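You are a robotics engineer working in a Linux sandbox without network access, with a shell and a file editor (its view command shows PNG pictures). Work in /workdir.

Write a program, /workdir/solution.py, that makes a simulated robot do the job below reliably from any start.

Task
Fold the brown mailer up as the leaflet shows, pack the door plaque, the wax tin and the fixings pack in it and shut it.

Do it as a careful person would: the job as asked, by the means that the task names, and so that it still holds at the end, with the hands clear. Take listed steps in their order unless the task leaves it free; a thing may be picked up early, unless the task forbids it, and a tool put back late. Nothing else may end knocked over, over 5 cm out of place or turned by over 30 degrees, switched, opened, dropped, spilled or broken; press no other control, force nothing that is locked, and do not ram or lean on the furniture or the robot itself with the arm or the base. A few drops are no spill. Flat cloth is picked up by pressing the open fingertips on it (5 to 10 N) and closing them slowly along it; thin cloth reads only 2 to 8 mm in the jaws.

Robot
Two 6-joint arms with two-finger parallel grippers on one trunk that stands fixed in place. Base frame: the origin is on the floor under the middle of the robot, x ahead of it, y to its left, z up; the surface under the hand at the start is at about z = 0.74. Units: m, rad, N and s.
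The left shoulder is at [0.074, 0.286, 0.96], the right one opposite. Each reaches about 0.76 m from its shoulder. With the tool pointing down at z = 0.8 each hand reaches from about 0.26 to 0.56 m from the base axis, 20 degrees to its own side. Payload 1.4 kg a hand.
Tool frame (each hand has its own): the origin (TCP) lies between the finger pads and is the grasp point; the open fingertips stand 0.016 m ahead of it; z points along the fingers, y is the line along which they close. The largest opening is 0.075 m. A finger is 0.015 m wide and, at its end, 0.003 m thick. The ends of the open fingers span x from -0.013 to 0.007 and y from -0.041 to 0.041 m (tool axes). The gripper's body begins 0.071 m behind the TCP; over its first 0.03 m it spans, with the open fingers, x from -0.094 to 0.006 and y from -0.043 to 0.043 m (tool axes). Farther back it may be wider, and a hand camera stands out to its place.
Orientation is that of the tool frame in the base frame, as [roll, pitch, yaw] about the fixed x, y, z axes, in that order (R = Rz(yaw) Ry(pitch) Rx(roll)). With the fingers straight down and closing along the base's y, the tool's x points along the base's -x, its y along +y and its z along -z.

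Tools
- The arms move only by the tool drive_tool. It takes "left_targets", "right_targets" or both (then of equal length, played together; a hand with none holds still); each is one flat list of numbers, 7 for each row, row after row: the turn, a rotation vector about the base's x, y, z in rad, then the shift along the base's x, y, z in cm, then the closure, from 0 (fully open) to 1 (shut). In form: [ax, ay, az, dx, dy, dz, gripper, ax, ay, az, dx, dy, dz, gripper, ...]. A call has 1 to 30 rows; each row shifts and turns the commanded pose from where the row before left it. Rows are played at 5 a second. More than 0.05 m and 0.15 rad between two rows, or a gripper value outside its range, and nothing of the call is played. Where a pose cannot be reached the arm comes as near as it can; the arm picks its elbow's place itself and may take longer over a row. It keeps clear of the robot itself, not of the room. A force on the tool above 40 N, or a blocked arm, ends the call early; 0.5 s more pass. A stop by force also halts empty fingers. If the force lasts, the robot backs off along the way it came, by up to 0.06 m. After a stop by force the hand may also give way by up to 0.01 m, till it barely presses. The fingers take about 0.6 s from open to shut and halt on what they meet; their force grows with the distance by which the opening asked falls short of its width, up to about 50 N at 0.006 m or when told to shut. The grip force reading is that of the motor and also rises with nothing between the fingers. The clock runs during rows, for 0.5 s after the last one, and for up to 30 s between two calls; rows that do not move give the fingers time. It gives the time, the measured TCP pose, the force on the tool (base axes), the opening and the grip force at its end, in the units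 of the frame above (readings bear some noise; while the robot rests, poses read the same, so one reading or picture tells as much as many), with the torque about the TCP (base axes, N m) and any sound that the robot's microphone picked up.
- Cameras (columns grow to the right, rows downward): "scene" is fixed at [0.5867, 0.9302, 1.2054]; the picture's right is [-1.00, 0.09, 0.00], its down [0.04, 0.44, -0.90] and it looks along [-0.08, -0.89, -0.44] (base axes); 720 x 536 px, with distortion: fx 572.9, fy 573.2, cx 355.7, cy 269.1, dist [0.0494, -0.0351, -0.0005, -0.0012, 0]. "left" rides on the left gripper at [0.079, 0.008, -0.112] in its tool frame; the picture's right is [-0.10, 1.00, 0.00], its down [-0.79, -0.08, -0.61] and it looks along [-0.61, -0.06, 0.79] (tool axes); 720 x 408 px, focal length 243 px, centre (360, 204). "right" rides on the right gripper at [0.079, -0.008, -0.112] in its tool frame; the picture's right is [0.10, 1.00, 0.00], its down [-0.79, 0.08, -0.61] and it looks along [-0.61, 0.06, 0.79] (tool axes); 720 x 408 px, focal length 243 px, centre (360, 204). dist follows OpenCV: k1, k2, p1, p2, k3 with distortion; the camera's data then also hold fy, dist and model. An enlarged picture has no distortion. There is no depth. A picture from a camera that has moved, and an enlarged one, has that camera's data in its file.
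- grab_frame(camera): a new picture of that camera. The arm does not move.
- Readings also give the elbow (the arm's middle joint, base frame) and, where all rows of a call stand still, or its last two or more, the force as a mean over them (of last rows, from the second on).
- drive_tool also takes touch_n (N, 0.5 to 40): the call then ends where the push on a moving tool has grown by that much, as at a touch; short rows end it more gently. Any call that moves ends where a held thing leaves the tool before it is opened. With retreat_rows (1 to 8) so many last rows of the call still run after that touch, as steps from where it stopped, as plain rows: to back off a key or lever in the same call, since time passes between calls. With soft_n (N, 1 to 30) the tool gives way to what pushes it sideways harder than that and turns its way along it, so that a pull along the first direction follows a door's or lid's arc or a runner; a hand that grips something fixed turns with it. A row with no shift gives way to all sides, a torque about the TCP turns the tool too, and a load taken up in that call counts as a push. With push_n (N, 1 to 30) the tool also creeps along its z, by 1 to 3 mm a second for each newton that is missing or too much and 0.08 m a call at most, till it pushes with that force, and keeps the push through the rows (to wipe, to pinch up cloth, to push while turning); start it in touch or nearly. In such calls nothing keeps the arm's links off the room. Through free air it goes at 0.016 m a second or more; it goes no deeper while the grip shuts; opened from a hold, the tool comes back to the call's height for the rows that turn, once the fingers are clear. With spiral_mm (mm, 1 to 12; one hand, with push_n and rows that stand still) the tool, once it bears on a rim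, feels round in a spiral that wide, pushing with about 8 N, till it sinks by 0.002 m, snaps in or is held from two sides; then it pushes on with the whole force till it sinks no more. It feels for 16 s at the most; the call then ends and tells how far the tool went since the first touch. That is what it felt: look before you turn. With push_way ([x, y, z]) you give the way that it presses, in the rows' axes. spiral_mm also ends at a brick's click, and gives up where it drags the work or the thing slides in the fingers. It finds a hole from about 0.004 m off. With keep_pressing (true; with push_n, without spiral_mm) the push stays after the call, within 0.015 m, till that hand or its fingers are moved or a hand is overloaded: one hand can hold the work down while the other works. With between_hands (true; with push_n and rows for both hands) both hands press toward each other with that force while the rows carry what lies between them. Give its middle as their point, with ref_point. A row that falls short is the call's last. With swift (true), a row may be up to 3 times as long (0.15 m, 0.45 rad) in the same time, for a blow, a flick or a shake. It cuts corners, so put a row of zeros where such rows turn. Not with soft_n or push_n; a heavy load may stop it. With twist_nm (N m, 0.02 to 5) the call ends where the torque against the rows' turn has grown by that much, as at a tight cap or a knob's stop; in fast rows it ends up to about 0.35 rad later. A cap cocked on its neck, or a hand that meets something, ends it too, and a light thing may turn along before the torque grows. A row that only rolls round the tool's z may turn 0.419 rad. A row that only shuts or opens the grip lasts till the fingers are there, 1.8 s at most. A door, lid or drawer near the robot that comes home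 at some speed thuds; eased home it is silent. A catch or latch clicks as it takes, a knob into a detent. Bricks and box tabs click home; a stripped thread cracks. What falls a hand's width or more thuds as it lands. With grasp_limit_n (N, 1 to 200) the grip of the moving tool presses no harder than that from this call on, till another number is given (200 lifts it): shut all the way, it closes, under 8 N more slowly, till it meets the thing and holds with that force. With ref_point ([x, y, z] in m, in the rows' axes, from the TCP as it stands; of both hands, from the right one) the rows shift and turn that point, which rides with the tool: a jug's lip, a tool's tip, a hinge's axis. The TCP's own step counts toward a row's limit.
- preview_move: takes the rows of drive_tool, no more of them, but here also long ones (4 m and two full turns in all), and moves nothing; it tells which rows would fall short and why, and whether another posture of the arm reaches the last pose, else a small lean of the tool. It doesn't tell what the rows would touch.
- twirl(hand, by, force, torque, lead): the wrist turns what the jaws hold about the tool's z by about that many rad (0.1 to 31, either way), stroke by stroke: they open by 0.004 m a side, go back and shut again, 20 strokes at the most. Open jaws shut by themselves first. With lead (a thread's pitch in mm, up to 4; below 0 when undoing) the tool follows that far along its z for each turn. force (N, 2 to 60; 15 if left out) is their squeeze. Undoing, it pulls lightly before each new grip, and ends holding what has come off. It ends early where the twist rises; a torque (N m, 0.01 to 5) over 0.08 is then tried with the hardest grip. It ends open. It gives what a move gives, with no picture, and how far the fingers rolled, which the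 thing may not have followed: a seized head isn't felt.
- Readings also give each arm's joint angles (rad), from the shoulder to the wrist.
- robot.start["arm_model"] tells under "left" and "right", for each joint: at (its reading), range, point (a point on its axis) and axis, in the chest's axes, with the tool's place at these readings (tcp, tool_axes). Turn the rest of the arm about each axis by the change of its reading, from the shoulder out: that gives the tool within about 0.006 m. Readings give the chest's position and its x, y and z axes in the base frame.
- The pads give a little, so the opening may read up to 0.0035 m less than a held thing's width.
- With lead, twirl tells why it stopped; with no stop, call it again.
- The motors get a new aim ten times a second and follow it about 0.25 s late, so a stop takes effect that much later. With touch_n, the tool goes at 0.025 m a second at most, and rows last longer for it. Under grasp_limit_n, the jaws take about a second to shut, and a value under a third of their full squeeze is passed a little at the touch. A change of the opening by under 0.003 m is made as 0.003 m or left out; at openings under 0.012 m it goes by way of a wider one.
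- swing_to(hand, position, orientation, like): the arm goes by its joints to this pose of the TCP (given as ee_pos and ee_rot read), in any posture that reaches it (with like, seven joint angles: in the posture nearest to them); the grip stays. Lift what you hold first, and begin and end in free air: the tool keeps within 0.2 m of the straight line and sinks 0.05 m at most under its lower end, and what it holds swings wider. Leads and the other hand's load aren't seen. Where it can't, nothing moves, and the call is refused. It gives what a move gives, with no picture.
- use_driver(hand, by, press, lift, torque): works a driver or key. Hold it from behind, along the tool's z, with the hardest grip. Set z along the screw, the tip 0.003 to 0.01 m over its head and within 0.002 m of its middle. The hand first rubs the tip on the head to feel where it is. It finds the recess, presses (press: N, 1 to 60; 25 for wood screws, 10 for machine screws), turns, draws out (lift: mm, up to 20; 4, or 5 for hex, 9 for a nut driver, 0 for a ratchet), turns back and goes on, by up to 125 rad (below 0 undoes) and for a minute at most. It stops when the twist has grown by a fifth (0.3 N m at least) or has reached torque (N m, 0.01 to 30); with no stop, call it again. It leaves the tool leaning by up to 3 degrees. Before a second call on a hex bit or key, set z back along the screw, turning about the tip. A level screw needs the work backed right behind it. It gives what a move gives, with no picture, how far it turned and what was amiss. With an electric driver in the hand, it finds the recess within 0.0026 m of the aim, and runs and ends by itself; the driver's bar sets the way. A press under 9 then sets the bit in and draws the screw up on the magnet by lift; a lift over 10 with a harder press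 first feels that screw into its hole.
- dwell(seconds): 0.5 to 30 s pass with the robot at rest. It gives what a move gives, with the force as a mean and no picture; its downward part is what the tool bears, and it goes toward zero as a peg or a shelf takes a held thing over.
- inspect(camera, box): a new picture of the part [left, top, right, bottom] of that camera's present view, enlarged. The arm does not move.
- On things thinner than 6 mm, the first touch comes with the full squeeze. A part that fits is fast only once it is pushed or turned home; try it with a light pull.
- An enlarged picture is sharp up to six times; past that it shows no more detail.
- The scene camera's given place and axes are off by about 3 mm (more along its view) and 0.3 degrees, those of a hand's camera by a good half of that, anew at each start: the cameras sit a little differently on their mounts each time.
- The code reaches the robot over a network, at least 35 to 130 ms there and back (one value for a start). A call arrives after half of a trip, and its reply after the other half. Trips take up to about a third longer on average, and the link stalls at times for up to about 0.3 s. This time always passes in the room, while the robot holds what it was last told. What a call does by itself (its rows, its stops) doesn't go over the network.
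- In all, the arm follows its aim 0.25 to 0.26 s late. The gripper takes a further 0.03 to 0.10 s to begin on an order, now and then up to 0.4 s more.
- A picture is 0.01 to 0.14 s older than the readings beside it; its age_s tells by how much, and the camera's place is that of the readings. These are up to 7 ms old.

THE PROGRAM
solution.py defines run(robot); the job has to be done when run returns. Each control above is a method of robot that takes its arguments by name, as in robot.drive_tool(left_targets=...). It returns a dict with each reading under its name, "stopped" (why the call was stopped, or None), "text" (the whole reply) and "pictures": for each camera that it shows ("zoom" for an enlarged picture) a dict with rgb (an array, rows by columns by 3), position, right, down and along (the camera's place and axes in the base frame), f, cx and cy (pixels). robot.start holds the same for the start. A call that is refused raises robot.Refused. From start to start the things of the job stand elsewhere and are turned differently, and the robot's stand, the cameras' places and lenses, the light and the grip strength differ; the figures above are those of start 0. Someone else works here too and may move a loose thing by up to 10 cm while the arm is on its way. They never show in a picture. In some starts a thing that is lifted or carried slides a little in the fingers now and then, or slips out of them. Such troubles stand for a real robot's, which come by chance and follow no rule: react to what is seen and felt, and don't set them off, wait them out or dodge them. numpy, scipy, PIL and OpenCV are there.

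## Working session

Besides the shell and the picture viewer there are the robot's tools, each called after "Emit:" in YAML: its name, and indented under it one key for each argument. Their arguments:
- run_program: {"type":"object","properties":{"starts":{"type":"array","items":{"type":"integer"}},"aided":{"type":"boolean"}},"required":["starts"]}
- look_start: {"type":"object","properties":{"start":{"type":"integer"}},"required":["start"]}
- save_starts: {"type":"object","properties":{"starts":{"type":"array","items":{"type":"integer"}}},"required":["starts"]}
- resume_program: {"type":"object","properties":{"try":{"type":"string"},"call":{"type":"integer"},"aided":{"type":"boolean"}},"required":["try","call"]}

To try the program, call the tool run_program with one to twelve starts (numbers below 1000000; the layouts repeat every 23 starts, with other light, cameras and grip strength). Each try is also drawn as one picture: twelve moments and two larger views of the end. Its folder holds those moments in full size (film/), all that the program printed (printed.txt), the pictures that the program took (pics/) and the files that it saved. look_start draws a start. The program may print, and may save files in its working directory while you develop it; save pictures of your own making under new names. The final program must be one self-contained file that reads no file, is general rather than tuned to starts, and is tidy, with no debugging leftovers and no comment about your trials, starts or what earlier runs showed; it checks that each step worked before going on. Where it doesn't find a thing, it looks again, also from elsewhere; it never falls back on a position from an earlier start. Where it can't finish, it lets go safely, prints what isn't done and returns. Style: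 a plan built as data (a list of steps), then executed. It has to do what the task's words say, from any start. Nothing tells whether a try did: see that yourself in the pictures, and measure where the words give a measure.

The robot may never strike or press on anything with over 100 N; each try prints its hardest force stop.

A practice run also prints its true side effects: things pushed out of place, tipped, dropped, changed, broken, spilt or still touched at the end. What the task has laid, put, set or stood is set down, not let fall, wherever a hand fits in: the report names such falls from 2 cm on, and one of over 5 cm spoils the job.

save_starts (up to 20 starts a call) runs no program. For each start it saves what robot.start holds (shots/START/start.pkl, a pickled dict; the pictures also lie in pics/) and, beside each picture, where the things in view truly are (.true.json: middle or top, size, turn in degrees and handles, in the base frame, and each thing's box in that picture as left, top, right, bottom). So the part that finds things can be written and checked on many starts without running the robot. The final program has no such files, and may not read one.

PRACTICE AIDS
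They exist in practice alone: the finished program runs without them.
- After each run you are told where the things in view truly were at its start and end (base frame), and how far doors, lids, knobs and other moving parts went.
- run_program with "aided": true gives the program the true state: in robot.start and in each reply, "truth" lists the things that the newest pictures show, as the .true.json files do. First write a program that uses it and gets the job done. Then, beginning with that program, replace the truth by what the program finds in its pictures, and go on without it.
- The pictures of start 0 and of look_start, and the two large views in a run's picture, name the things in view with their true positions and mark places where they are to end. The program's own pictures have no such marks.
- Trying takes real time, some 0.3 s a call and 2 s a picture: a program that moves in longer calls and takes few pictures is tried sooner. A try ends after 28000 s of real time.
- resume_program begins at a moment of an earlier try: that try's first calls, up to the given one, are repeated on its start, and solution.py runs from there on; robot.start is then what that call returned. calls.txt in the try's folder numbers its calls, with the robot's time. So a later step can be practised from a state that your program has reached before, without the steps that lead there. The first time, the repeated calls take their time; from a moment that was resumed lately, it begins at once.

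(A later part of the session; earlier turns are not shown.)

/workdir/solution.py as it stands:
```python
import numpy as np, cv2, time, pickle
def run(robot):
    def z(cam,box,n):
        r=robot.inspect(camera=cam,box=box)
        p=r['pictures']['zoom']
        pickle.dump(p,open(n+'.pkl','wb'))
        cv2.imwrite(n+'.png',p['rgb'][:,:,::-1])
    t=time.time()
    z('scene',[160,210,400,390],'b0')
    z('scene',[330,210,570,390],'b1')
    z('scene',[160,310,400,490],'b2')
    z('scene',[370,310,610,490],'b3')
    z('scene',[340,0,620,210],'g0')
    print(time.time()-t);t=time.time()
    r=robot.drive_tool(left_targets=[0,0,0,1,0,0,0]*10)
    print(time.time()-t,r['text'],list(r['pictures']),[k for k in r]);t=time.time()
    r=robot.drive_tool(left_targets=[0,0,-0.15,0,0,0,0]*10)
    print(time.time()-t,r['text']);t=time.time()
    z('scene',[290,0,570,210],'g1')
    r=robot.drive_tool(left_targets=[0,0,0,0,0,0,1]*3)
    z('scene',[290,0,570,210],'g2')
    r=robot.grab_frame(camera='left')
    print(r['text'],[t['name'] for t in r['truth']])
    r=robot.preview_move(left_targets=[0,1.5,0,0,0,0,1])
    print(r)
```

View /workdir/v/a.jpg

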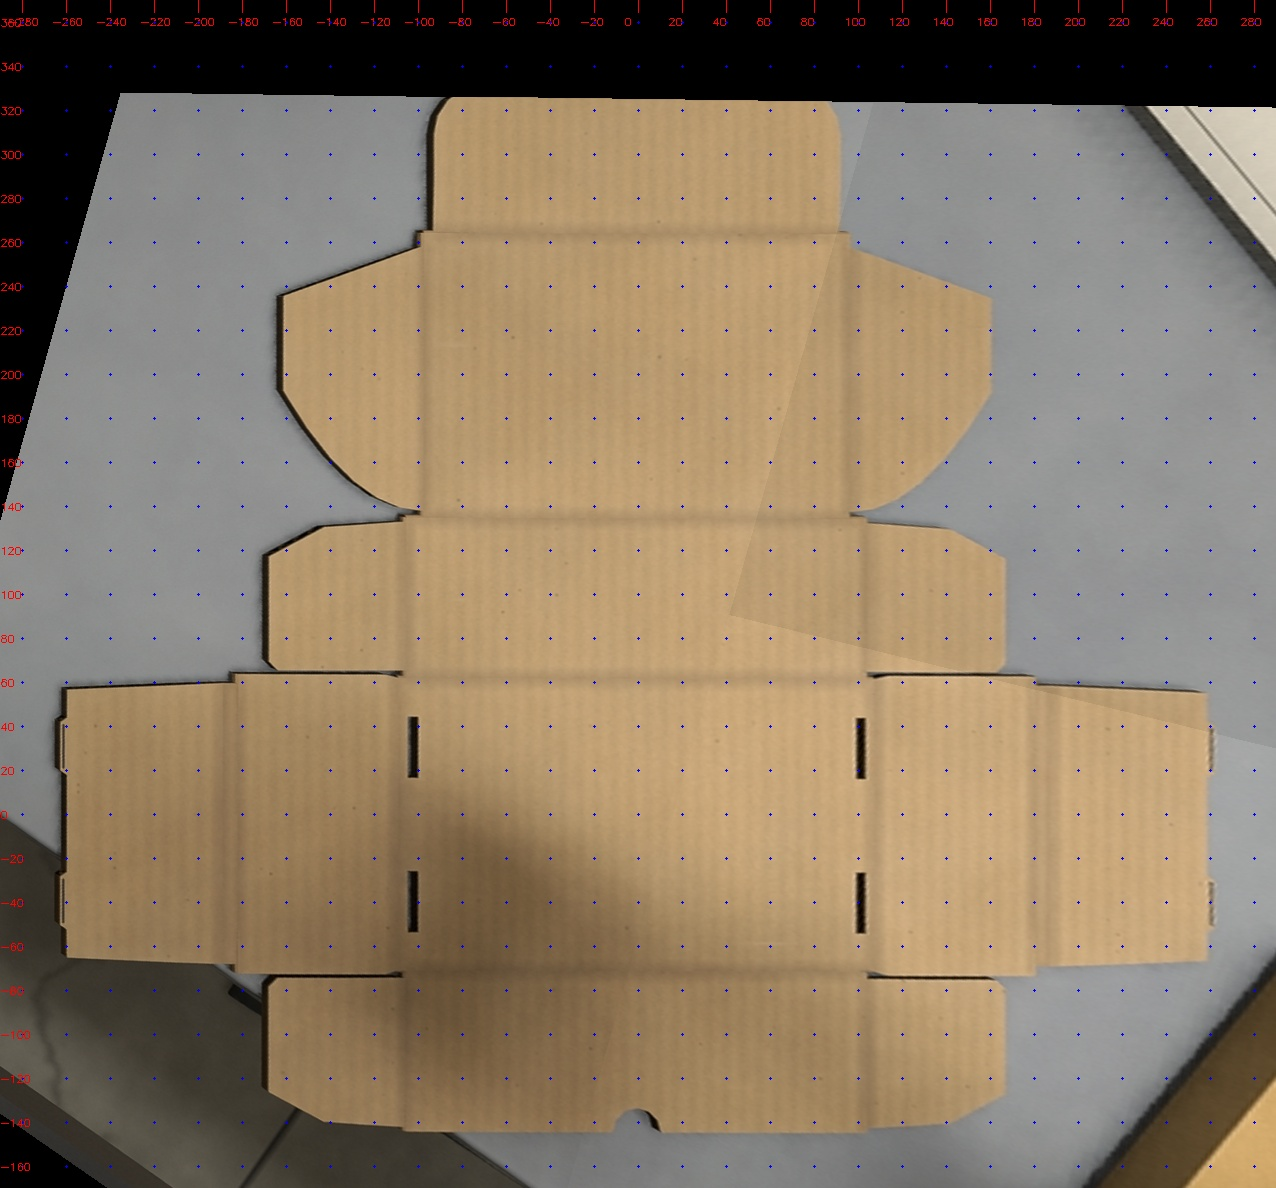

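```bash
mkdir -p /workdir/dev; cd /workdir
cat > dev/base.py <<'E'
import numpy as np, cv2, time, pickle
from scipy.spatial.transform import Rotation as Rot
LOG=open('log.txt','w')
def log(*a):
    print(*[np.round(x,4) if isinstance(x,np.ndarray) else x for x in a],file=LOG,flush=True)
def rv(v): return Rot.from_rotvec(v).as_matrix()
def lg(R): return Rot.from_matrix(R).as_rotvec()
def Rz(a): return rv([0,0,a])
def unit(v):
    v=np.array(v,float); return v/np.linalg.norm(v)
def frame(z,x):
    z=unit(z); x=np.array(x,float); x=unit(x-z*(x@z)); return np.column_stack([x,np.cross(z,x),z])
TIP=np.array([0,0,0.016])
class Bot:
    def __init__(s,robot):
        s.r=robot; s.last=robot.start; s.T={}; s.note(robot.start)
        s.cmd={h:s.meas(h) for h in('left','right')}; s.g={h:float(np.clip(1-s.last[h+'_finger_gap']/0.075,0,1)) for h in('left','right')}
        s.n=0
    def note(s,r):
        for t in r.get('truth',[]): s.T[t['name'].replace('brown mailer ','')]=t
    def meas(s,h): return np.array(s.last[h+'_ee_pos']),Rot.from_euler('xyz',s.last[h+'_ee_rot']).as_matrix()
    def tip(s,h):
        p,R=s.meas(h); return p+R@TIP
    def box(s):
        m=s.T['brown mailer']; return np.array(m['centre'][:2]+[0.74]),Rz(np.radians(m['yaw']))
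    def ang(s):
        return ' '.join(f"{''.join(w[0] for w in n.split())}={t['now']:.0f}" for n,t in s.T.items() if 'now' in t and abs(t['now'])>0.5)
    def go(s,step=0.02,rot=0.12,wait=0,tag='',**kw):
        """left/right: list of (tip position, R, grip)"""
        P={h:kw.pop(h) for h in('left','right') if h in kw}
        rows={h:[] for h in P}; cur={h:(s.cmd[h][0],s.cmd[h][1],s.g[h]) for h in P}
        for k in range(max(len(v) for v in P.values())):
            seg={};n=1
            for h in P:
                p0,R0,g0=cur[h]; t0=p0+R0@TIP
                t1,R1,g1=P[h][min(k,len(P[h])-1)]
                t1=t0 if t1 is None else np.array(t1); R1=R0 if R1 is None else R1; g1=g0 if g1 is None else g1
                w=lg(R1@R0.T); seg[h]=(t0,t1,R0,w,g0,g1)
                n=max(n,int(np.ceil(np.linalg.norm(t1-t0)/step-1e-6)),int(np.ceil(np.linalg.norm(w)/rot-1e-6)))
            for h in P:
                t0,t1,R0,w,g0,g1=seg[h]
                for i in range(1,n+1):
                    R=rv(w*i/n)@R0; p=t0+(t1-t0)*i/n-R@TIP
                    rows[h].append(list(w/n)+list((p-cur[h][0])*100)+[g0+(g1-g0)*i/n]); cur[h]=(p,R,g0+(g1-g0)*i/n)
        for h in P: rows[h]+=[[0]*6+[cur[h][2]]]*wait
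        N=len(rows[h])
        for a in range(0,N,30):
            s.last=s.r.drive_tool(**{h+'_targets':[float(x) for r in rows[h][a:a+30] for x in r] for h in P},**kw)
            s.note(s.last)
            if s.last['stopped']: break
        for h in P: s.cmd[h]=cur[h][:2]; s.g[h]=cur[h][2]
        c,B=s.box()
        for h in P:
            p,R=s.meas(h)
            log(tag,h[0],'t',s.last['clock'],'tip',np.round(B.T@(s.tip(h)-c)*1000,1),'err',np.round(B.T@(p-s.cmd[h][0])*1000,1),np.round(np.degrees(B.T@lg(R@s.cmd[h][1].T)),1),'F',np.round(B.T@s.last[h+'_force'],1),'gap',s.last[h+'_finger_gap'],'|',s.ang(), s.last['stopped'] or '',' '.join(l for l in s.last['text'].split('\n') if not l.startswith(('left_','right_','chest','clock'))))
        return s.last
    def pic(s,cam,name=None):
        r=s.r.grab_frame(camera=cam); s.note(r); p=r['pictures'][cam]
        if name: cv2.imwrite(name+'.jpg',p['rgb'][:,:,::-1])
        return p
    def zoom(s,P,size=0.2,name=None):
        c=s.r.start['pictures'].get('scene') or s.scene; d=np.array(P)-c['position']; z=d@c['along']; x=d@c['right']/z*c['f']+c['cx']; y=d@c['down']/z*c['f']+c['cy']; w=size/z*c['f']/2
        r=s.r.inspect(camera='scene',box=[int(max(0,x-w)),int(max(0,y-w*.75)),int(min(720,x+w)),int(min(536,y+w*.75))]); s.note(r); p=r['pictures']['zoom']
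        s.n+=1
        cv2.imwrite(f'z{s.n:02d}_{name}.jpg',p['rgb'][:,:,::-1]); log('zoom',s.n,name,s.ang(),s.T['brown mailer']['centre'],s.T['brown mailer']['yaw'])
        return p
E
cat > dev/e1.py <<'E'
def run(robot):
    b=Bot(robot); c,B=b.box(); W=lambda *p: c+B@np.array(p)/1000
    for i in range(3): b.go(left=[(None,None,1)],tag='still')
    R=frame([0,0,-1],[-1,0.5,0])
    b.go(left=[(W(-40,0,60),R,1)],tag='above')
    b.pic('left')
    for i in range(2): b.go(left=[(None,None,1)],tag='still')
    for z in range(40,-31,-5):
        b.go(left=[(W(-40,0,z),R,1)],tag=f'z{z}',wait=2)
        if z in(-10,): b.zoom(W(-40,0,30),0.25,'p')
    for z in range(-25,31,5):
        b.go(left=[(W(-40,0,z),R,1)],tag=f'z{z}',wait=2)
    b.go(left=[(W(-40,0,-20),R,1)],tag='touch',touch_n=4,step=0.005)
    b.go(left=[(None,None,1)],tag='still')
    b.go(left=[(W(-40,0,30),R,1)],tag='up')
E
cat > mk.sh <<'E'
#!/bin/bash
cd /workdir; cat "$@" > solution.py
E
chmod +x mk.sh; ./mk.sh dev/base.py dev/e1.py
```

```text
(no output)
```

Emit:
run_program:
  starts: [14]
  aided: true

```text
start 14: the program ran to its end; ended at 43 s after 38 calls; force stops 0; side effects: none; picture: runs/005_start14/film.png
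truly, at the start (base frame, m): brown mailer middle [0.413, 0.117, 0.741], turned -55.0 degrees; door plaque middle [0.333, -0.21, 0.765], turned -92.0 degrees; brown mailer inside top [0.416, 0.119, 0.743], turned -55.0 degrees; wax tin middle [0.413, -0.216, 0.765], turned -95.0 degrees; fixings pack middle [0.492, -0.223, 0.765], turned -100.0 degrees; brown mailer front wall middle [0.329, 0.058, 0.741], turned to 0.0 degrees (shut 90.0, open 0.0); brown mailer left front ear middle [0.252, 0.169, 0.741], turned to -0.0 degrees (shut 90.0, open 0.0); brown mailer left outer wall middle [0.33, 0.236, 0.741], turned to 0.0 degrees (shut 90.0, open 0.0); order board middle [0.413, -0.216, 0.748], turned -95.0 degrees; brown mailer left wall top middle [0.307, 0.268, 0.741], turned to 0.0 degrees (shut 90.0, open 0.0); brown mailer right front ear middle [0.407, -0.052, 0.741], turned to -0.0 degrees (shut 90.0, open 0.0); brown mailer left inner wall middle [0.284, 0.3, 0.741], turned to 0.0 degrees (shut 90.0, open 0.0); brown mailer back wall middle [0.497, 0.176, 0.741], turned to -0.0 degrees (shut 90.0, open 0.0); brown mailer left back ear middle [0.419, 0.286, 0.741], turned to 0.0 degrees (shut 90.0, open 0.0); brown mailer right outer wall middle [0.496, -0.002, 0.741], turned to 0.0 degrees (shut 90.0, open 0.0); brown mailer right wall top middle [0.519, -0.035, 0.741], turned to 0.0 degrees (shut 90.0, open 0.0)
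truly, at the end (base frame, m): brown mailer middle [0.413, 0.117, 0.741], turned -55.0 degrees; door plaque middle [0.333, -0.21, 0.765], turned -92.0 degrees; brown mailer inside top [0.416, 0.119, 0.743], turned -55.0 degrees; wax tin middle [0.413, -0.216, 0.765], turned -95.0 degrees; fixings pack middle [0.492, -0.223, 0.765], turned -100.0 degrees; brown mailer left outer wall middle [0.33, 0.236, 0.741], turned to 0.0 degrees (shut 90.0, open 0.0); brown mailer front wall middle [0.329, 0.058, 0.742], turned to 0.0 degrees (shut 90.0, open 0.0); brown mailer back wall middle [0.497, 0.176, 0.741], turned to -0.0 degrees (shut 90.0, open 0.0); brown mailer left front ear middle [0.252, 0.169, 0.742], turned to 0.0 degrees (shut 90.0, open 0.0); brown mailer left back ear middle [0.419, 0.286, 0.742], turned to 0.0 degrees (shut 90.0, open 0.0); brown mailer left wall top middle [0.307, 0.268, 0.741], turned to -0.0 degrees (shut 90.0, open 0.0); brown mailer right outer wall middle [0.496, -0.002, 0.741], turned to -0.0 degrees (shut 90.0, open 0.0); brown mailer left inner wall middle [0.284, 0.3, 0.741], turned to -0.0 degrees (shut 90.0, open 0.0); brown mailer right front ear middle [0.407, -0.052, 0.742], turned to 0.0 degrees (shut 90.0, open 0.0); brown mailer right back ear middle [0.574, 0.064, 0.742], turned to 0.0 degrees (shut 90.0, open 0.0); brown mailer lid middle [0.58, 0.234, 0.741], turned to -0.0 degrees (shut 90.0, open 0.0)
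truly, parts that move: brown mailer front wall turns from 90 (shut) to 0 (open) degrees: 0 at the start, 0 to 0 on the way, 0 at the end; brown mailer left front ear turns from 90 (shut) to 0 (open) degrees: -0 at the start, -0 to -0 on the way, 0 at the end; brown mailer left outer wall turns from 90 (shut) to 0 (open) degrees: 0 at the start, 0 to 0 on the way, 0 at the end; brown mailer left wall top turns from 90 (shut) to 0 (open) degrees: 0 at the start, 0 to 0 on the way, -0 at the end; brown mailer right front ear turns from 90 (shut) to 0 (open) degrees: -0 at the start, -0 to -0 on the way, 0 at the end; brown mailer left inner wall turns from 90 (shut) to 0 (open) degrees: 0 at the start, 0 to 0 on the way, -0 at the end; brown mailer back wall turns from 90 (shut) to 0 (open) degrees: -0 at the start, -0 to -0 on the way, -0 at the end; brown mailer left back ear turns from 90 (shut) to 0 (open) degrees: 0 at the start, 0 to 0 on the way, 0 at the end
```

```bash
cd /workdir; cat $(ls -d runs/*/ | tail -1)log.txt
```

```text
still l t 1.4 tip [-53.1 -81.6 194.9] err [-0.   0.3 -0.1] [0. 0. 0.] F [ 0.   0.6 -0.3] gap 0.0 |   left joints allow a turn about the tool's z of: [2.793, -1.396]
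still l t 2.2 tip [-53.1 -81.6 194.9] err [-0.   0.3 -0.1] [0. 0. 0.] F [ 0.9 -0.8  0.1] gap 0.0 |   left joints allow a turn about the tool's z of: [2.793, -1.396]
still l t 3.0 tip [-53.1 -81.6 194.9] err [-0.   0.3 -0.1] [0. 0. 0.] F [-1.3  0.2 -0.6] gap 0.0 |   left joints allow a turn about the tool's z of: [2.793, -1.396]
above l t 5.1 tip [-43.4  -3.6  65.5] err [-3.2 -3.7  5.5] [0.3 0.6 1.4] F [-0.8 -1.4  0.8] gap 0.0 |   left joints allow a turn about the tool's z of: [2.094, -2.094]
still l t 6.0 tip [-42.3  -2.2  65.2] err [-2.2 -2.3  5.2] [0.4 0.3 0.3] F [-0.8 -0.9  0.4] gap 0.0 |   left joints allow a turn about the tool's z of: [2.094, -2.094]
still l t 6.8 tip [-42.2  -2.3  65.2] err [-2.2 -2.3  5.2] [0.3 0.3 0.3] F [-1.3 -0.6  0. ] gap 0.0 |   left joints allow a turn about the tool's z of: [2.094, -2.094]
z40 l t 7.9 tip [-37.8   0.   48.2] err [ 2.  -0.2  8.2] [ 0.7 -0.4  0.3] F [0.3 0.4 0.4] gap 0.0 |   left joints allow a turn about the tool's z of: [2.094, -2.094]
z35 l t 9.1 tip [-36.3   1.   44.5] err [3.5 0.8 9.5] [ 0.9 -0.8  0.4] F [-0.4  0.5  0.5] gap 0.0 |   left joints allow a turn about the tool's z of: [2.094, -2.094]
z30 l t 10.3 tip [-35.5   1.5  39.4] err [4.2 1.2 9.4] [ 0.9 -0.8  0.4] F [ 0.1 -0.1  0.8] gap 0.0 |   left joints allow a turn about the tool's z of: [2.094, -2.094]
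z25 l t 11.5 tip [-35.2   1.5  34.4] err [4.7 1.3 9.4] [ 0.8 -0.7  0.4] F [-1.  -0.8  0.4] gap 0.0 |   left joints allow a turn about the tool's z of: [2.094, -2.094]
z20 l t 12.6 tip [-34.6   2.2  29.5] err [5.3 2.  9.5] [ 0.8 -0.7  0.4] F [-0.8 -0.6  1. ] gap 0.0 |   left joints allow a turn about the tool's z of: [2.094, -2.094]
z15 l t 13.8 tip [-34.4   2.4  23.3] err [5.4 2.2 8.3] [ 0.8 -0.7  0.4] F [ 0.1 -0.6  0.7] gap 0.0 |   left joints allow a turn about the tool's z of: [2.094, -2.094]
z10 l t 15.0 tip [-34.4   2.7  18.6] err [5.4 2.5 8.6] [ 0.8 -0.7  0.4] F [-0.1  0.2  1.6] gap 0.0 |   left joints allow a turn about the tool's z of: [2.094, -2.094]
z5 l t 16.1 tip [-34.7   2.9  13.7] err [5.1 2.7 8.7] [ 0.8 -0.7  0.4] F [ 0.2 -0.6  1. ] gap 0.0 |   left joints allow a turn about the tool's z of: [2.094, -2.094]
z0 l t 17.3 tip [-34.9   2.6   8.8] err [4.9 2.4 8.8] [ 0.8 -0.7  0.4] F [ 0.4 -0.1  1.1] gap 0.0 |   left joints allow a turn about the tool's z of: [2.094, -2.094]
z-5 l t 18.5 tip [-34.7   2.7   3.5] err [5.1 2.5 8.5] [ 0.9 -0.8  0.4] F [ 0.5 -0.7  1.1] gap 0.0 |   left joints allow a turn about the tool's z of: [2.094, -2.094]
z-10 l t 19.7 tip [-34.4   2.9   2.3] err [ 5.4  2.7 12.3] [ 0.9 -0.8  0.4] F [ 0.2 -0.4  3.8] gap 0.0 |   left joints allow a turn about the tool's z of: [2.094, -2.094]
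zoom 1 p  [0.413, 0.117, 0.741] -55.0
z-15 l t 20.9 tip [-34.4   2.9   2.1] err [ 5.4  2.7 17.1] [ 0.9 -0.8  0.4] F [-0.7  0.2  7.6] gap 0.0 |   left joints allow a turn about the tool's z of: [2.094, -2.094]
z-20 l t 22.1 tip [-34.5   2.9   2. ] err [ 5.3  2.7 22. ] [ 0.9 -0.8  0.4] F [-0.8 -0.1 10.5] gap 0.0 |   left joints allow a turn about the tool's z of: [2.094, -2.094]
z-25 l t 23.3 tip [-34.4   2.9   1.8] err [ 5.4  2.7 26.8] [ 0.9 -0.8  0.4] F [-1.6 -2.8 13.7] gap 0.0 |   left joints allow a turn about the tool's z of: [2.094, -2.094]
z-30 l t 24.4 tip [-34.5   2.8   1.5] err [ 5.3  2.6 31.5] [ 0.9 -0.8  0.4] F [-1.9 -1.6 15.5] gap 0.0 |   left joints allow a turn about the tool's z of: [2.094, -2.094]
z-25 l t 25.6 tip [-34.5   2.8   1.7] err [ 5.3  2.6 26.7] [ 0.9 -0.8  0.4] F [-1.  -1.9 13.6] gap 0.0 |   left joints allow a turn about the tool's z of: [2.094, -2.094]
z-20 l t 26.8 tip [-34.4   2.8   1.9] err [ 5.4  2.5 21.9] [ 0.9 -0.8  0.4] F [-0.9 -0.6 11.2] gap 0.0 |   left joints allow a turn about the tool's z of: [2.094, -2.094]
z-15 l t 28.0 tip [-34.4   2.8   2. ] err [ 5.4  2.5 17. ] [ 0.9 -0.8  0.4] F [ 0.3 -0.7 10.4] gap 0.0 |   left joints allow a turn about the tool's z of: [2.094, -2.094]
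z-10 l t 29.1 tip [-34.4   2.9   2.3] err [ 5.4  2.7 12.3] [ 0.8 -0.8  0.3] F [-0.2 -0.7  5.6] gap 0.0 |   left joints allow a turn about the tool's z of: [2.094, -2.094]
z-5 l t 30.3 tip [-34.2   2.5   2.5] err [5.6 2.3 7.5] [ 0.8 -0.8  0.3] F [ 0.9 -0.4  4.9] gap 0.0 |   left joints allow a turn about the tool's z of: [2.094, -2.094]
z0 l t 31.5 tip [-34.6   2.9   2.6] err [5.2 2.6 2.6] [ 0.8 -0.8  0.4] F [ 0.6 -0.   3.6] gap 0.0 |   left joints allow a turn about the tool's z of: [2.094, -2.094]
z5 l t 32.7 tip [-34.9   2.4   3. ] err [ 4.9  2.2 -2. ] [ 0.7 -0.7  0.3] F [-0.1  0.1  0.3] gap 0.0 |   left joints allow a turn about the tool's z of: [2.094, -2.094]
z10 l t 33.9 tip [-40.2  -0.6   4.3] err [-0.  -0.7 -5.7] [0.1 0.5 0.3] F [ 0.1  0.3 -0.6] gap 0.0 |   left joints allow a turn about the tool's z of: [2.094, -2.094]
z15 l t 35.0 tip [-42.6  -2.1   5.2] err [-2.3 -2.  -9.8] [-0.2  1.   0.3] F [ 2.   0.6 -1.9] gap 0.0 |   left joints allow a turn about the tool's z of: [2.094, -2.094]
z20 l t 36.2 tip [-44.6  -3.1   8.2] err [ -4.2  -3.  -11.8] [-0.5  1.4  0.3] F [ 1.   0.3 -0.5] gap 0.0 |   left joints allow a turn about the tool's z of: [2.094, -2.094]
z25 l t 37.4 tip [-44.7  -3.3  14. ] err [ -4.3  -3.1 -11. ] [-0.4  1.4  0.3] F [ 0.7 -0.5 -1.2] gap 0.0 |   left joints allow a turn about the tool's z of: [2.094, -2.094]
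z30 l t 38.5 tip [-47.   -4.6  18.1] err [ -6.5  -4.4 -11.9] [-0.7  1.8  0.2] F [-0.3  0.3 -1.7] gap 0.0 |   left joints allow a turn about the tool's z of: [2.094, -2.094]
touch l t 41.2 tip [-35.8   1.9   2.8] err [ 4.1  1.7 22.8] [ 0.7 -0.5  0.3] F [ 0.2 -0.3  2.3] gap 0.0 |  stopped in row 10 (left hand): the force on the tool changed by as much as was asked; the commanded pose now lies on the row's line, as far along as the tool got left joints allow a turn about the tool's z of: [2.094, -2.094] stopped in row 10 (left hand): the force on the tool changed by as much as was asked; the commanded pose now lies on the row's line, as far along as the tool got
still l t 41.9 tip [-35.8   1.9   2.9] err [ 4.1  1.7 22.9] [ 0.7 -0.5  0.3] F [-0.1  0.6  1.8] gap 0.0 |   left joints allow a turn about the tool's z of: [2.094, -2.094]
up l t 43.1 tip [-37.7   0.4  40.8] err [ 2.3  0.3 10.8] [ 0.4 -0.   0.3] F [-0.2 -1.   0. ] gap 0.0 |   left joints allow a turn about the tool's z of: [2.094, -2.094]
```

```bash
cd /workdir; cat > dev/kin.py <<'E'
class Chain:
    """Forward and inverse kinematics of one arm, from the robot's own arm model."""
    def __init__(s,model,chest,axes):
        k=[0,1,3,4,5,6]; A=np.array(axes,float).T
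        s.q0=np.array(model['at'])[k]; s.lo,s.hi=np.array(model['range'])[k].T
        s.pt=np.array(model['point'])[k]@A.T+chest; s.ax=np.array([unit(a) for a in np.array(model['axis'])[k]@A.T])
        s.p0=A@model['tcp']+chest; s.R0=Rot.from_matrix(A@np.array(model['tool_axes']).T).as_matrix()
        s.K=[np.array([[0,-a[2],a[1]],[a[2],0,-a[0]],[-a[1],a[0],0]]) for a in s.ax]
    def fk(s,q,jac=False):
        R=np.eye(3);t=np.zeros(3);ax=np.zeros((6,3));pt=np.zeros((6,3))
        for i in range(6):
            ax[i]=R@s.ax[i];pt[i]=R@s.pt[i]+t; d=q[i]-s.q0[i]
            E=np.eye(3)+np.sin(d)*s.K[i]+(1-np.cos(d))*s.K[i]@s.K[i]
            t=t+R@(s.pt[i]-E@s.pt[i]);R=R@E
        p=R@s.p0+t;R=R@s.R0
        if not jac: return p,R
        return p,R,np.vstack([np.cross(ax,p-pt).T,ax.T]),pt,ax
    def ik(s,p,R,q,n=40,margin=0.0):
        q=np.array(q,float);w=np.array([1,1,1,.2,.2,.2])
        for _ in range(n):
            a,A,J,_,_=s.fk(q,True);e=np.r_[p-a,lg(R@A.T)]*w
            if e@e<1e-10: break
            J=J*w[:,None];d=np.linalg.solve(J.T@J+1e-5*np.eye(6),J.T@e)
            q=np.clip(q+d*min(1,.4/np.abs(d).max()),s.lo+margin,s.hi-margin)
        return q,float(np.sqrt(e@e))
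def joints(r,h): return np.array(r[h+'_joint angles'])[[0,1,3,4,5,6]]
E
cat > dev/e2.py <<'E'
def run(robot):
    b=Bot(robot); c,B=b.box(); W=lambda *p: c+B@np.array(p)/1000
    rng=np.random.default_rng(1); D=[]
    ch={h:Chain(robot.start['arm_model'][h],robot.start['chest position'],robot.start['chest axes']) for h in('left','right')}
    b.go(left=[(None,None,1)],right=[(None,None,1)])
    for h,sg in(('left',1),('right',-1)):
        home=(b.tip(h),b.meas(h)[1],1)
        o='right' if h=='left' else 'left'
        b.go(**{o:[(np.array([.3,-sg*.36,.95]),frame([0,0,-1],[-1,0,0]),1)]})
        n=0
        while n<22:
            t=W(rng.uniform(-130,130),rng.uniform(-90,150),rng.uniform(50,140))
            rad=unit((t-[.06,.3*sg,0])*[1,1,0]); 
            R=rv(np.cross(rad,[0,0,1])*rng.uniform(-.3,1.0))@rv(rad*rng.uniform(-.6,.6))@Rz(rng.uniform(-1.6,1.6))@frame([0,0,-1],-rad)
            q,e=ch[h].ik(t-R@TIP,R,joints(b.last,h),margin=.1)
            if e>1e-3 or R[2,0]<-.35 or R[2,0]>.6: continue
            n+=1
            b.go(**{h:[(t,R,1)]},wait=2,step=.03,rot=.14)
            r=robot.grab_frame(camera=h)
            D.append((h,b.cmd[h],r))
    pickle.dump((robot.start,D),open('D.pkl','wb'))
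E
./mk.sh dev/base.py dev/kin.py dev/e2.py
```

```text
(no output)
```

Emit:
run_program:
  starts: [6]
  aided: true

```text
start 6: the program ran to its end; ended at 130 s after 91 calls; force stops 0; side effects: none; picture: runs/006_start6/film.png
truly, at the start (base frame, m): brown mailer middle [0.349, 0.086, 0.741], turned -67.0 degrees; door plaque middle [0.39, -0.305, 0.765], turned 88.0 degrees; brown mailer inside top [0.352, 0.087, 0.743], turned -67.0 degrees; wax tin middle [0.31, -0.299, 0.765], turned 85.0 degrees; fixings pack middle [0.23, -0.292, 0.765], turned 80.0 degrees; brown mailer front wall middle [0.254, 0.045, 0.741], turned to 0.0 degrees (shut 90.0, open 0.0); order board middle [0.31, -0.299, 0.748], turned 85.0 degrees; brown mailer right front ear middle [0.308, -0.078, 0.741], turned to -0.0 degrees (shut 90.0, open 0.0); brown mailer left front ear middle [0.202, 0.17, 0.741], turned to -0.0 degrees (shut 90.0, open 0.0); brown mailer right outer wall middle [0.406, -0.048, 0.741], turned to 0.0 degrees (shut 90.0, open 0.0); brown mailer left outer wall middle [0.292, 0.219, 0.741], turned to 0.0 degrees (shut 90.0, open 0.0); brown mailer back wall middle [0.444, 0.126, 0.741], turned to -0.0 degrees (shut 90.0, open 0.0); brown mailer right wall top middle [0.421, -0.084, 0.741], turned to 0.0 degrees (shut 90.0, open 0.0); brown mailer left wall top middle [0.276, 0.256, 0.741], turned to 0.0 degrees (shut 90.0, open 0.0); brown mailer right back ear middle [0.495, 0.001, 0.741], turned to 0.0 degrees (shut 90.0, open 0.0); brown mailer right inner wall middle [0.437, -0.12, 0.741], turned to 0.0 degrees (shut 90.0, open 0.0)
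truly, at the end (base frame, m): brown mailer middle [0.349, 0.086, 0.741], turned -67.0 degrees; door plaque middle [0.39, -0.305, 0.765], turned 88.0 degrees; brown mailer inside top [0.352, 0.087, 0.743], turned -67.0 degrees; wax tin middle [0.31, -0.299, 0.765], turned 85.0 degrees; fixings pack middle [0.23, -0.292, 0.765], turned 80.0 degrees; brown mailer front wall middle [0.254, 0.045, 0.741], turned to 0.0 degrees (shut 90.0, open 0.0); brown mailer right front ear middle [0.308, -0.078, 0.741], turned to -0.0 degrees (shut 90.0, open 0.0); brown mailer right outer wall middle [0.406, -0.048, 0.741], turned to 0.0 degrees (shut 90.0, open 0.0); brown mailer left front ear middle [0.202, 0.17, 0.741], turned to -0.0 degrees (shut 90.0, open 0.0); brown mailer back wall middle [0.444, 0.126, 0.741], turned to -0.0 degrees (shut 90.0, open 0.0); brown mailer right wall top middle [0.421, -0.084, 0.741], turned to 0.0 degrees (shut 90.0, open 0.0); brown mailer left outer wall middle [0.292, 0.219, 0.741], turned to 0.0 degrees (shut 90.0, open 0.0); brown mailer right back ear middle [0.495, 0.001, 0.741], turned to 0.0 degrees (shut 90.0, open 0.0); brown mailer right inner wall middle [0.437, -0.12, 0.741], turned to 0.0 degrees (shut 90.0, open 0.0); brown mailer left inner wall middle [0.261, 0.292, 0.741], turned to 0.0 degrees (shut 90.0, open 0.0); brown mailer left wall top middle [0.276, 0.256, 0.741], turned to 0.0 degrees (shut 90.0, open 0.0)
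truly, parts that move: brown mailer front wall turns from 90 (shut) to 0 (open) degrees: 0 at the start, 0 to 0 on the way, 0 at the end; brown mailer right front ear turns from 90 (shut) to 0 (open) degrees: -0 at the start, -0 to -0 on the way, -0 at the end; brown mailer left front ear turns from 90 (shut) to 0 (open) degrees: -0 at the start, -0 to -0 on the way, -0 at the end; brown mailer right outer wall turns from 90 (shut) to 0 (open) degrees: 0 at the start, 0 to 0 on the way, 0 at the end; brown mailer left outer wall turns from 90 (shut) to 0 (open) degrees: 0 at the start, 0 to 0 on the way, 0 at the end; brown mailer back wall turns from 90 (shut) to 0 (open) degrees: -0 at the start, -0 to -0 on the way, -0 at the end; brown mailer right wall top turns from 90 (shut) to 0 (open) degrees: 0 at the start, 0 to 0 on the way, 0 at the end; brown mailer left wall top turns from 90 (shut) to 0 (open) degrees: 0 at the start, 0 to 0 on the way, 0 at the end
```

```bash
cd /workdir; cat > an1.py <<'E'
import os; os.chdir('/tmp')
exec(open('/workdir/dev/base.py').read()); exec(open('/workdir/dev/kin.py').read())
np.set_printoptions(suppress=True,linewidth=200)
st,D=pickle.load(open('/workdir/runs/006_start6/D.pkl','rb'))
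ch={h:Chain(st['arm_model'][h],st['chest position'],st['chest axes']) for h in('left','right')}
prev={h:joints(st,h) for h in ch}
for h,cmd,r in D[:12]+D[22:34]:
    q=joints(r,h);p,R=ch[h].fk(q);qc,e=ch[h].ik(*cmd,q)
    Rm=Rot.from_euler('xyz',r[h+'_ee_rot']).as_matrix()
    P=r['pictures'][h]
    print(h[0],np.round((p-r[h+'_ee_pos'])*1000,1),np.round((q-qc)*1000).astype(int),np.round(q-prev[h],1),np.round(Rm.T@(P['position']-r[h+'_ee_pos'])*1000,1),np.round(Rm.T@P['along'],3),r['chest position'],P['f']);prev[h]=q
ims=[cv2.resize(r['pictures'][h]['rgb'][:,:,::-1],(480,272),interpolation=cv2.INTER_AREA) for h,c,r in D[:6]+D[22:28]]
cv2.imwrite('/workdir/v/a.jpg',np.vstack([np.hstack(ims[i:i+3]) for i in (0,3,6,9)]))
E
python3 an1.py
```

```text
Traceback (most recent call last):
  File "/workdir/an1.py", line 8, in <module>
    q=joints(r,h);p,R=ch[h].fk(q);qc,e=ch[h].ik(*cmd,q)
  File "<string>", line 26, in joints
KeyError: 'left_joint angles'
```

View /workdir/v/a.jpg

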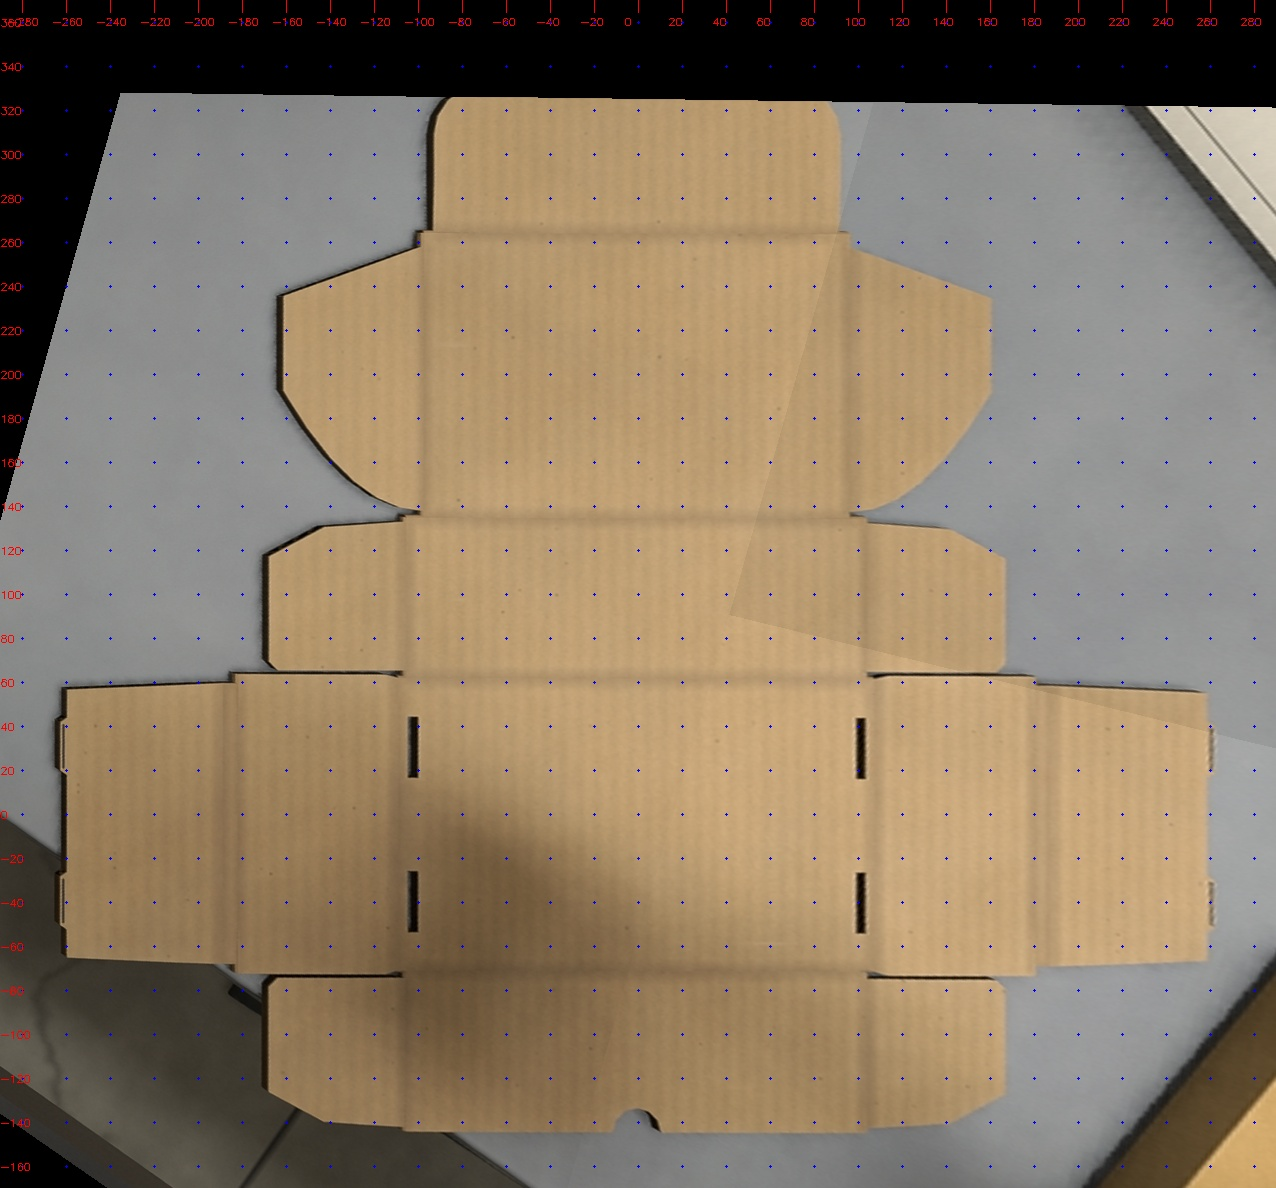

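```bash
cd /workdir; cat > an1.py <<'E'
import os; os.chdir('/tmp')
exec(open('/workdir/dev/base.py').read()); exec(open('/workdir/dev/kin.py').read())
np.set_printoptions(suppress=True,linewidth=200)
st,D=pickle.load(open('/workdir/runs/006_start6/D.pkl','rb'))
ch={h:Chain(st['arm_model'][h],st['chest position'],st['chest axes']) for h in('left','right')}
prev={h:joints(st,h) for h in ch}
def cam(P): return P['position'],np.column_stack([P['right'],P['down'],P['along']])
M={}
for h in ch:
    c,C=cam(st['pictures'][h]);R=Rot.from_euler('xyz',st[h+'_ee_rot']).as_matrix();M[h]=(R.T@(c-st[h+'_ee_pos']),R.T@C);print(M[h])
E=[]
for h,cmd,r in D:
    c,C=cam(r['pictures'][h]);R=Rot.from_matrix(C@M[h][1].T).as_matrix();p=c-R@M[h][0]
    qc,e=ch[h].ik(*cmd,prev[h],n=100);q,_=ch[h].ik(p,R,qc)
    E.append((h,q,r['pictures'][h]))
    if len(E)%22<12: print(h[0],np.round((q-qc)*1000).astype(int),np.round(q-prev[h],1),np.round(q,1))
    prev[h]=q
pickle.dump((st,E),open('/workdir/E6.pkl','wb'))
ims=[cv2.resize(r['pictures'][h]['rgb'][:,:,::-1],(480,272),interpolation=cv2.INTER_AREA) for h,c,r in D[:3]+D[22:25]]
cv2.imwrite('/workdir/v/a.jpg',np.vstack([np.hstack(ims[i:i+3]) for i in (0,3)]))
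E
python3 an1.py
```

```text
(array([ 0.07878473,  0.00761506, -0.11339452]), array([[-0.09653538, -0.78798277, -0.60817237],
       [ 0.99536415, -0.07552164, -0.06011593],
       [ 0.0013742 , -0.61108187,  0.79155022]]))
(array([ 0.07895989, -0.00847617, -0.11211258]), array([[ 0.09778736, -0.78671919, -0.60953807],
       [ 0.99515445,  0.07772427,  0.05936826],
       [ 0.00062035, -0.61245785,  0.79057432]]))
l [  6  21 -13  17  11  -8] [-0.4 -0.2  0.7 -0.4 -0.   0.6] [0.4 0.1 2.2 0.8 1.6 1.4]
l [ 10 -21   9  -2  15  11] [-0.   1.  -1.5  0.5 -0.4 -0.1] [0.4 1.1 0.7 1.4 1.2 1.3]
l [ -6  21 -14  13 -12   7] [ 0.3 -1.2  2.  -1.5  0.5  0. ] [ 0.7 -0.1  2.7 -0.1  1.6  1.3]
l [ -1 -20  15  -8 -11   0] [-0.4  0.5 -0.8  1.2  0.1 -0.2] [0.3 0.5 1.8 1.1 1.7 1.1]
l [ -4  23 -15  11  15   8] [ 0.4 -0.2  0.2 -0.5 -0.2 -0.4] [0.6 0.2 2.  0.6 1.6 0.7]
l [  1 -15 -16  22  18   2] [-0.7 -0.1  0.4 -0.5 -0.6 -0.1] [-0.1  0.2  2.4  0.   1.   0.7]
l [-10 -16   8 -14 -18   0] [ 1.3 -0.3  0.2  0.2  1.2 -0.9] [ 1.2 -0.1  2.6  0.2  2.2 -0.3]
l [  5 -19  22 -16  14  13] [-0.3  0.9 -1.5  1.1 -0.7 -0.3] [ 0.9  0.8  1.1  1.3  1.4 -0.6]
l [ -1   7 -11   5 -14   7] [-0.2 -0.   0.  -0.2  0.2 -0.3] [ 0.7  0.8  1.1  1.1  1.6 -0.9]
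l [ -6  28 -15  13 -13 -13] [ 0.2 -0.3  0.7 -0.5  0.2  0.8] [ 0.9  0.5  1.8  0.6  1.8 -0. ]
l [ -1 -21  10  -9  11  13] [-0.5  0.2 -0.5  0.3 -0.3 -0.4] [ 0.5  0.7  1.3  1.   1.5 -0.4]
l [ -7 -28  26 -20   9   8] [ 0.   1.  -1.6  0.7 -0.  -1.1] [ 0.8  1.1  0.7  1.3  1.9 -0.6]
r [ -3 -37  44  -3 -15   9] [ 1.5  0.6 -0.3 -0.7  0.5 -1.1] [ 1.4  0.8  1.4  0.7  2.1 -1.2]
r [  4  -2 -11  -9  11  14] [-0.1 -0.   0.1 -0.2 -0.4 -0.1] [ 1.3  0.7  1.5  0.5  1.7 -1.3]
r [1040 -208  632 -259 1170  798] [ 0.1 -0.2  0.8 -0.7  0.3  3.4] [ 1.4  0.6  2.3 -0.2  2.   2.1]
r [  371   336  -434   205   329 -2675] [-0.1  0.2 -0.8  0.7 -0.3 -3.4] [ 1.3  0.7  1.5  0.5  1.7 -1.3]
r [  280   133  -454   749    58 -2636] [-0. -0.  0. -0. -0. -0.] [ 1.3  0.7  1.5  0.5  1.7 -1.3]
r [  266  -319   784  -534     2 -1146] [-0.  0. -0.  0. -0. -0.] [ 1.3  0.7  1.5  0.5  1.7 -1.3]
r [  338    -7    64  -122   205 -1350] [-0.   0.   0.  -0.2  0.1  1.4] [1.3 0.7 1.5 0.3 1.7 0.1]
r [  24 -186  341 -353 -418  304] [ 0.   0.1 -0.2  0.4 -0.1 -1. ] [ 1.3  0.8  1.3  0.7  1.7 -0.9]
r [ -16  113   69 -224 -462  341] [-0.7 -0.   0.7 -1.3 -1.  -0.3] [ 0.7  0.8  2.  -0.6  0.7 -1.2]
r [ 173 -535 1069 -991   50  373] [ 0.5 -0.3 -0.2  1.   1.1  1.6] [1.1 0.5 1.9 0.4 1.8 0.3]
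r [ 358 -179  387 -359  671  642] [ 0.1  0.   0.1 -0.4 -0.2  1.5] [1.2 0.5 2.  0.  1.7 1.8]
r [ -59 -128  365 -500  -13  273] [-0.2 -0.6  1.  -0.2 -0.4  1.7] [ 0.8  0.3  2.2 -0.1  1.5  1.1]
```

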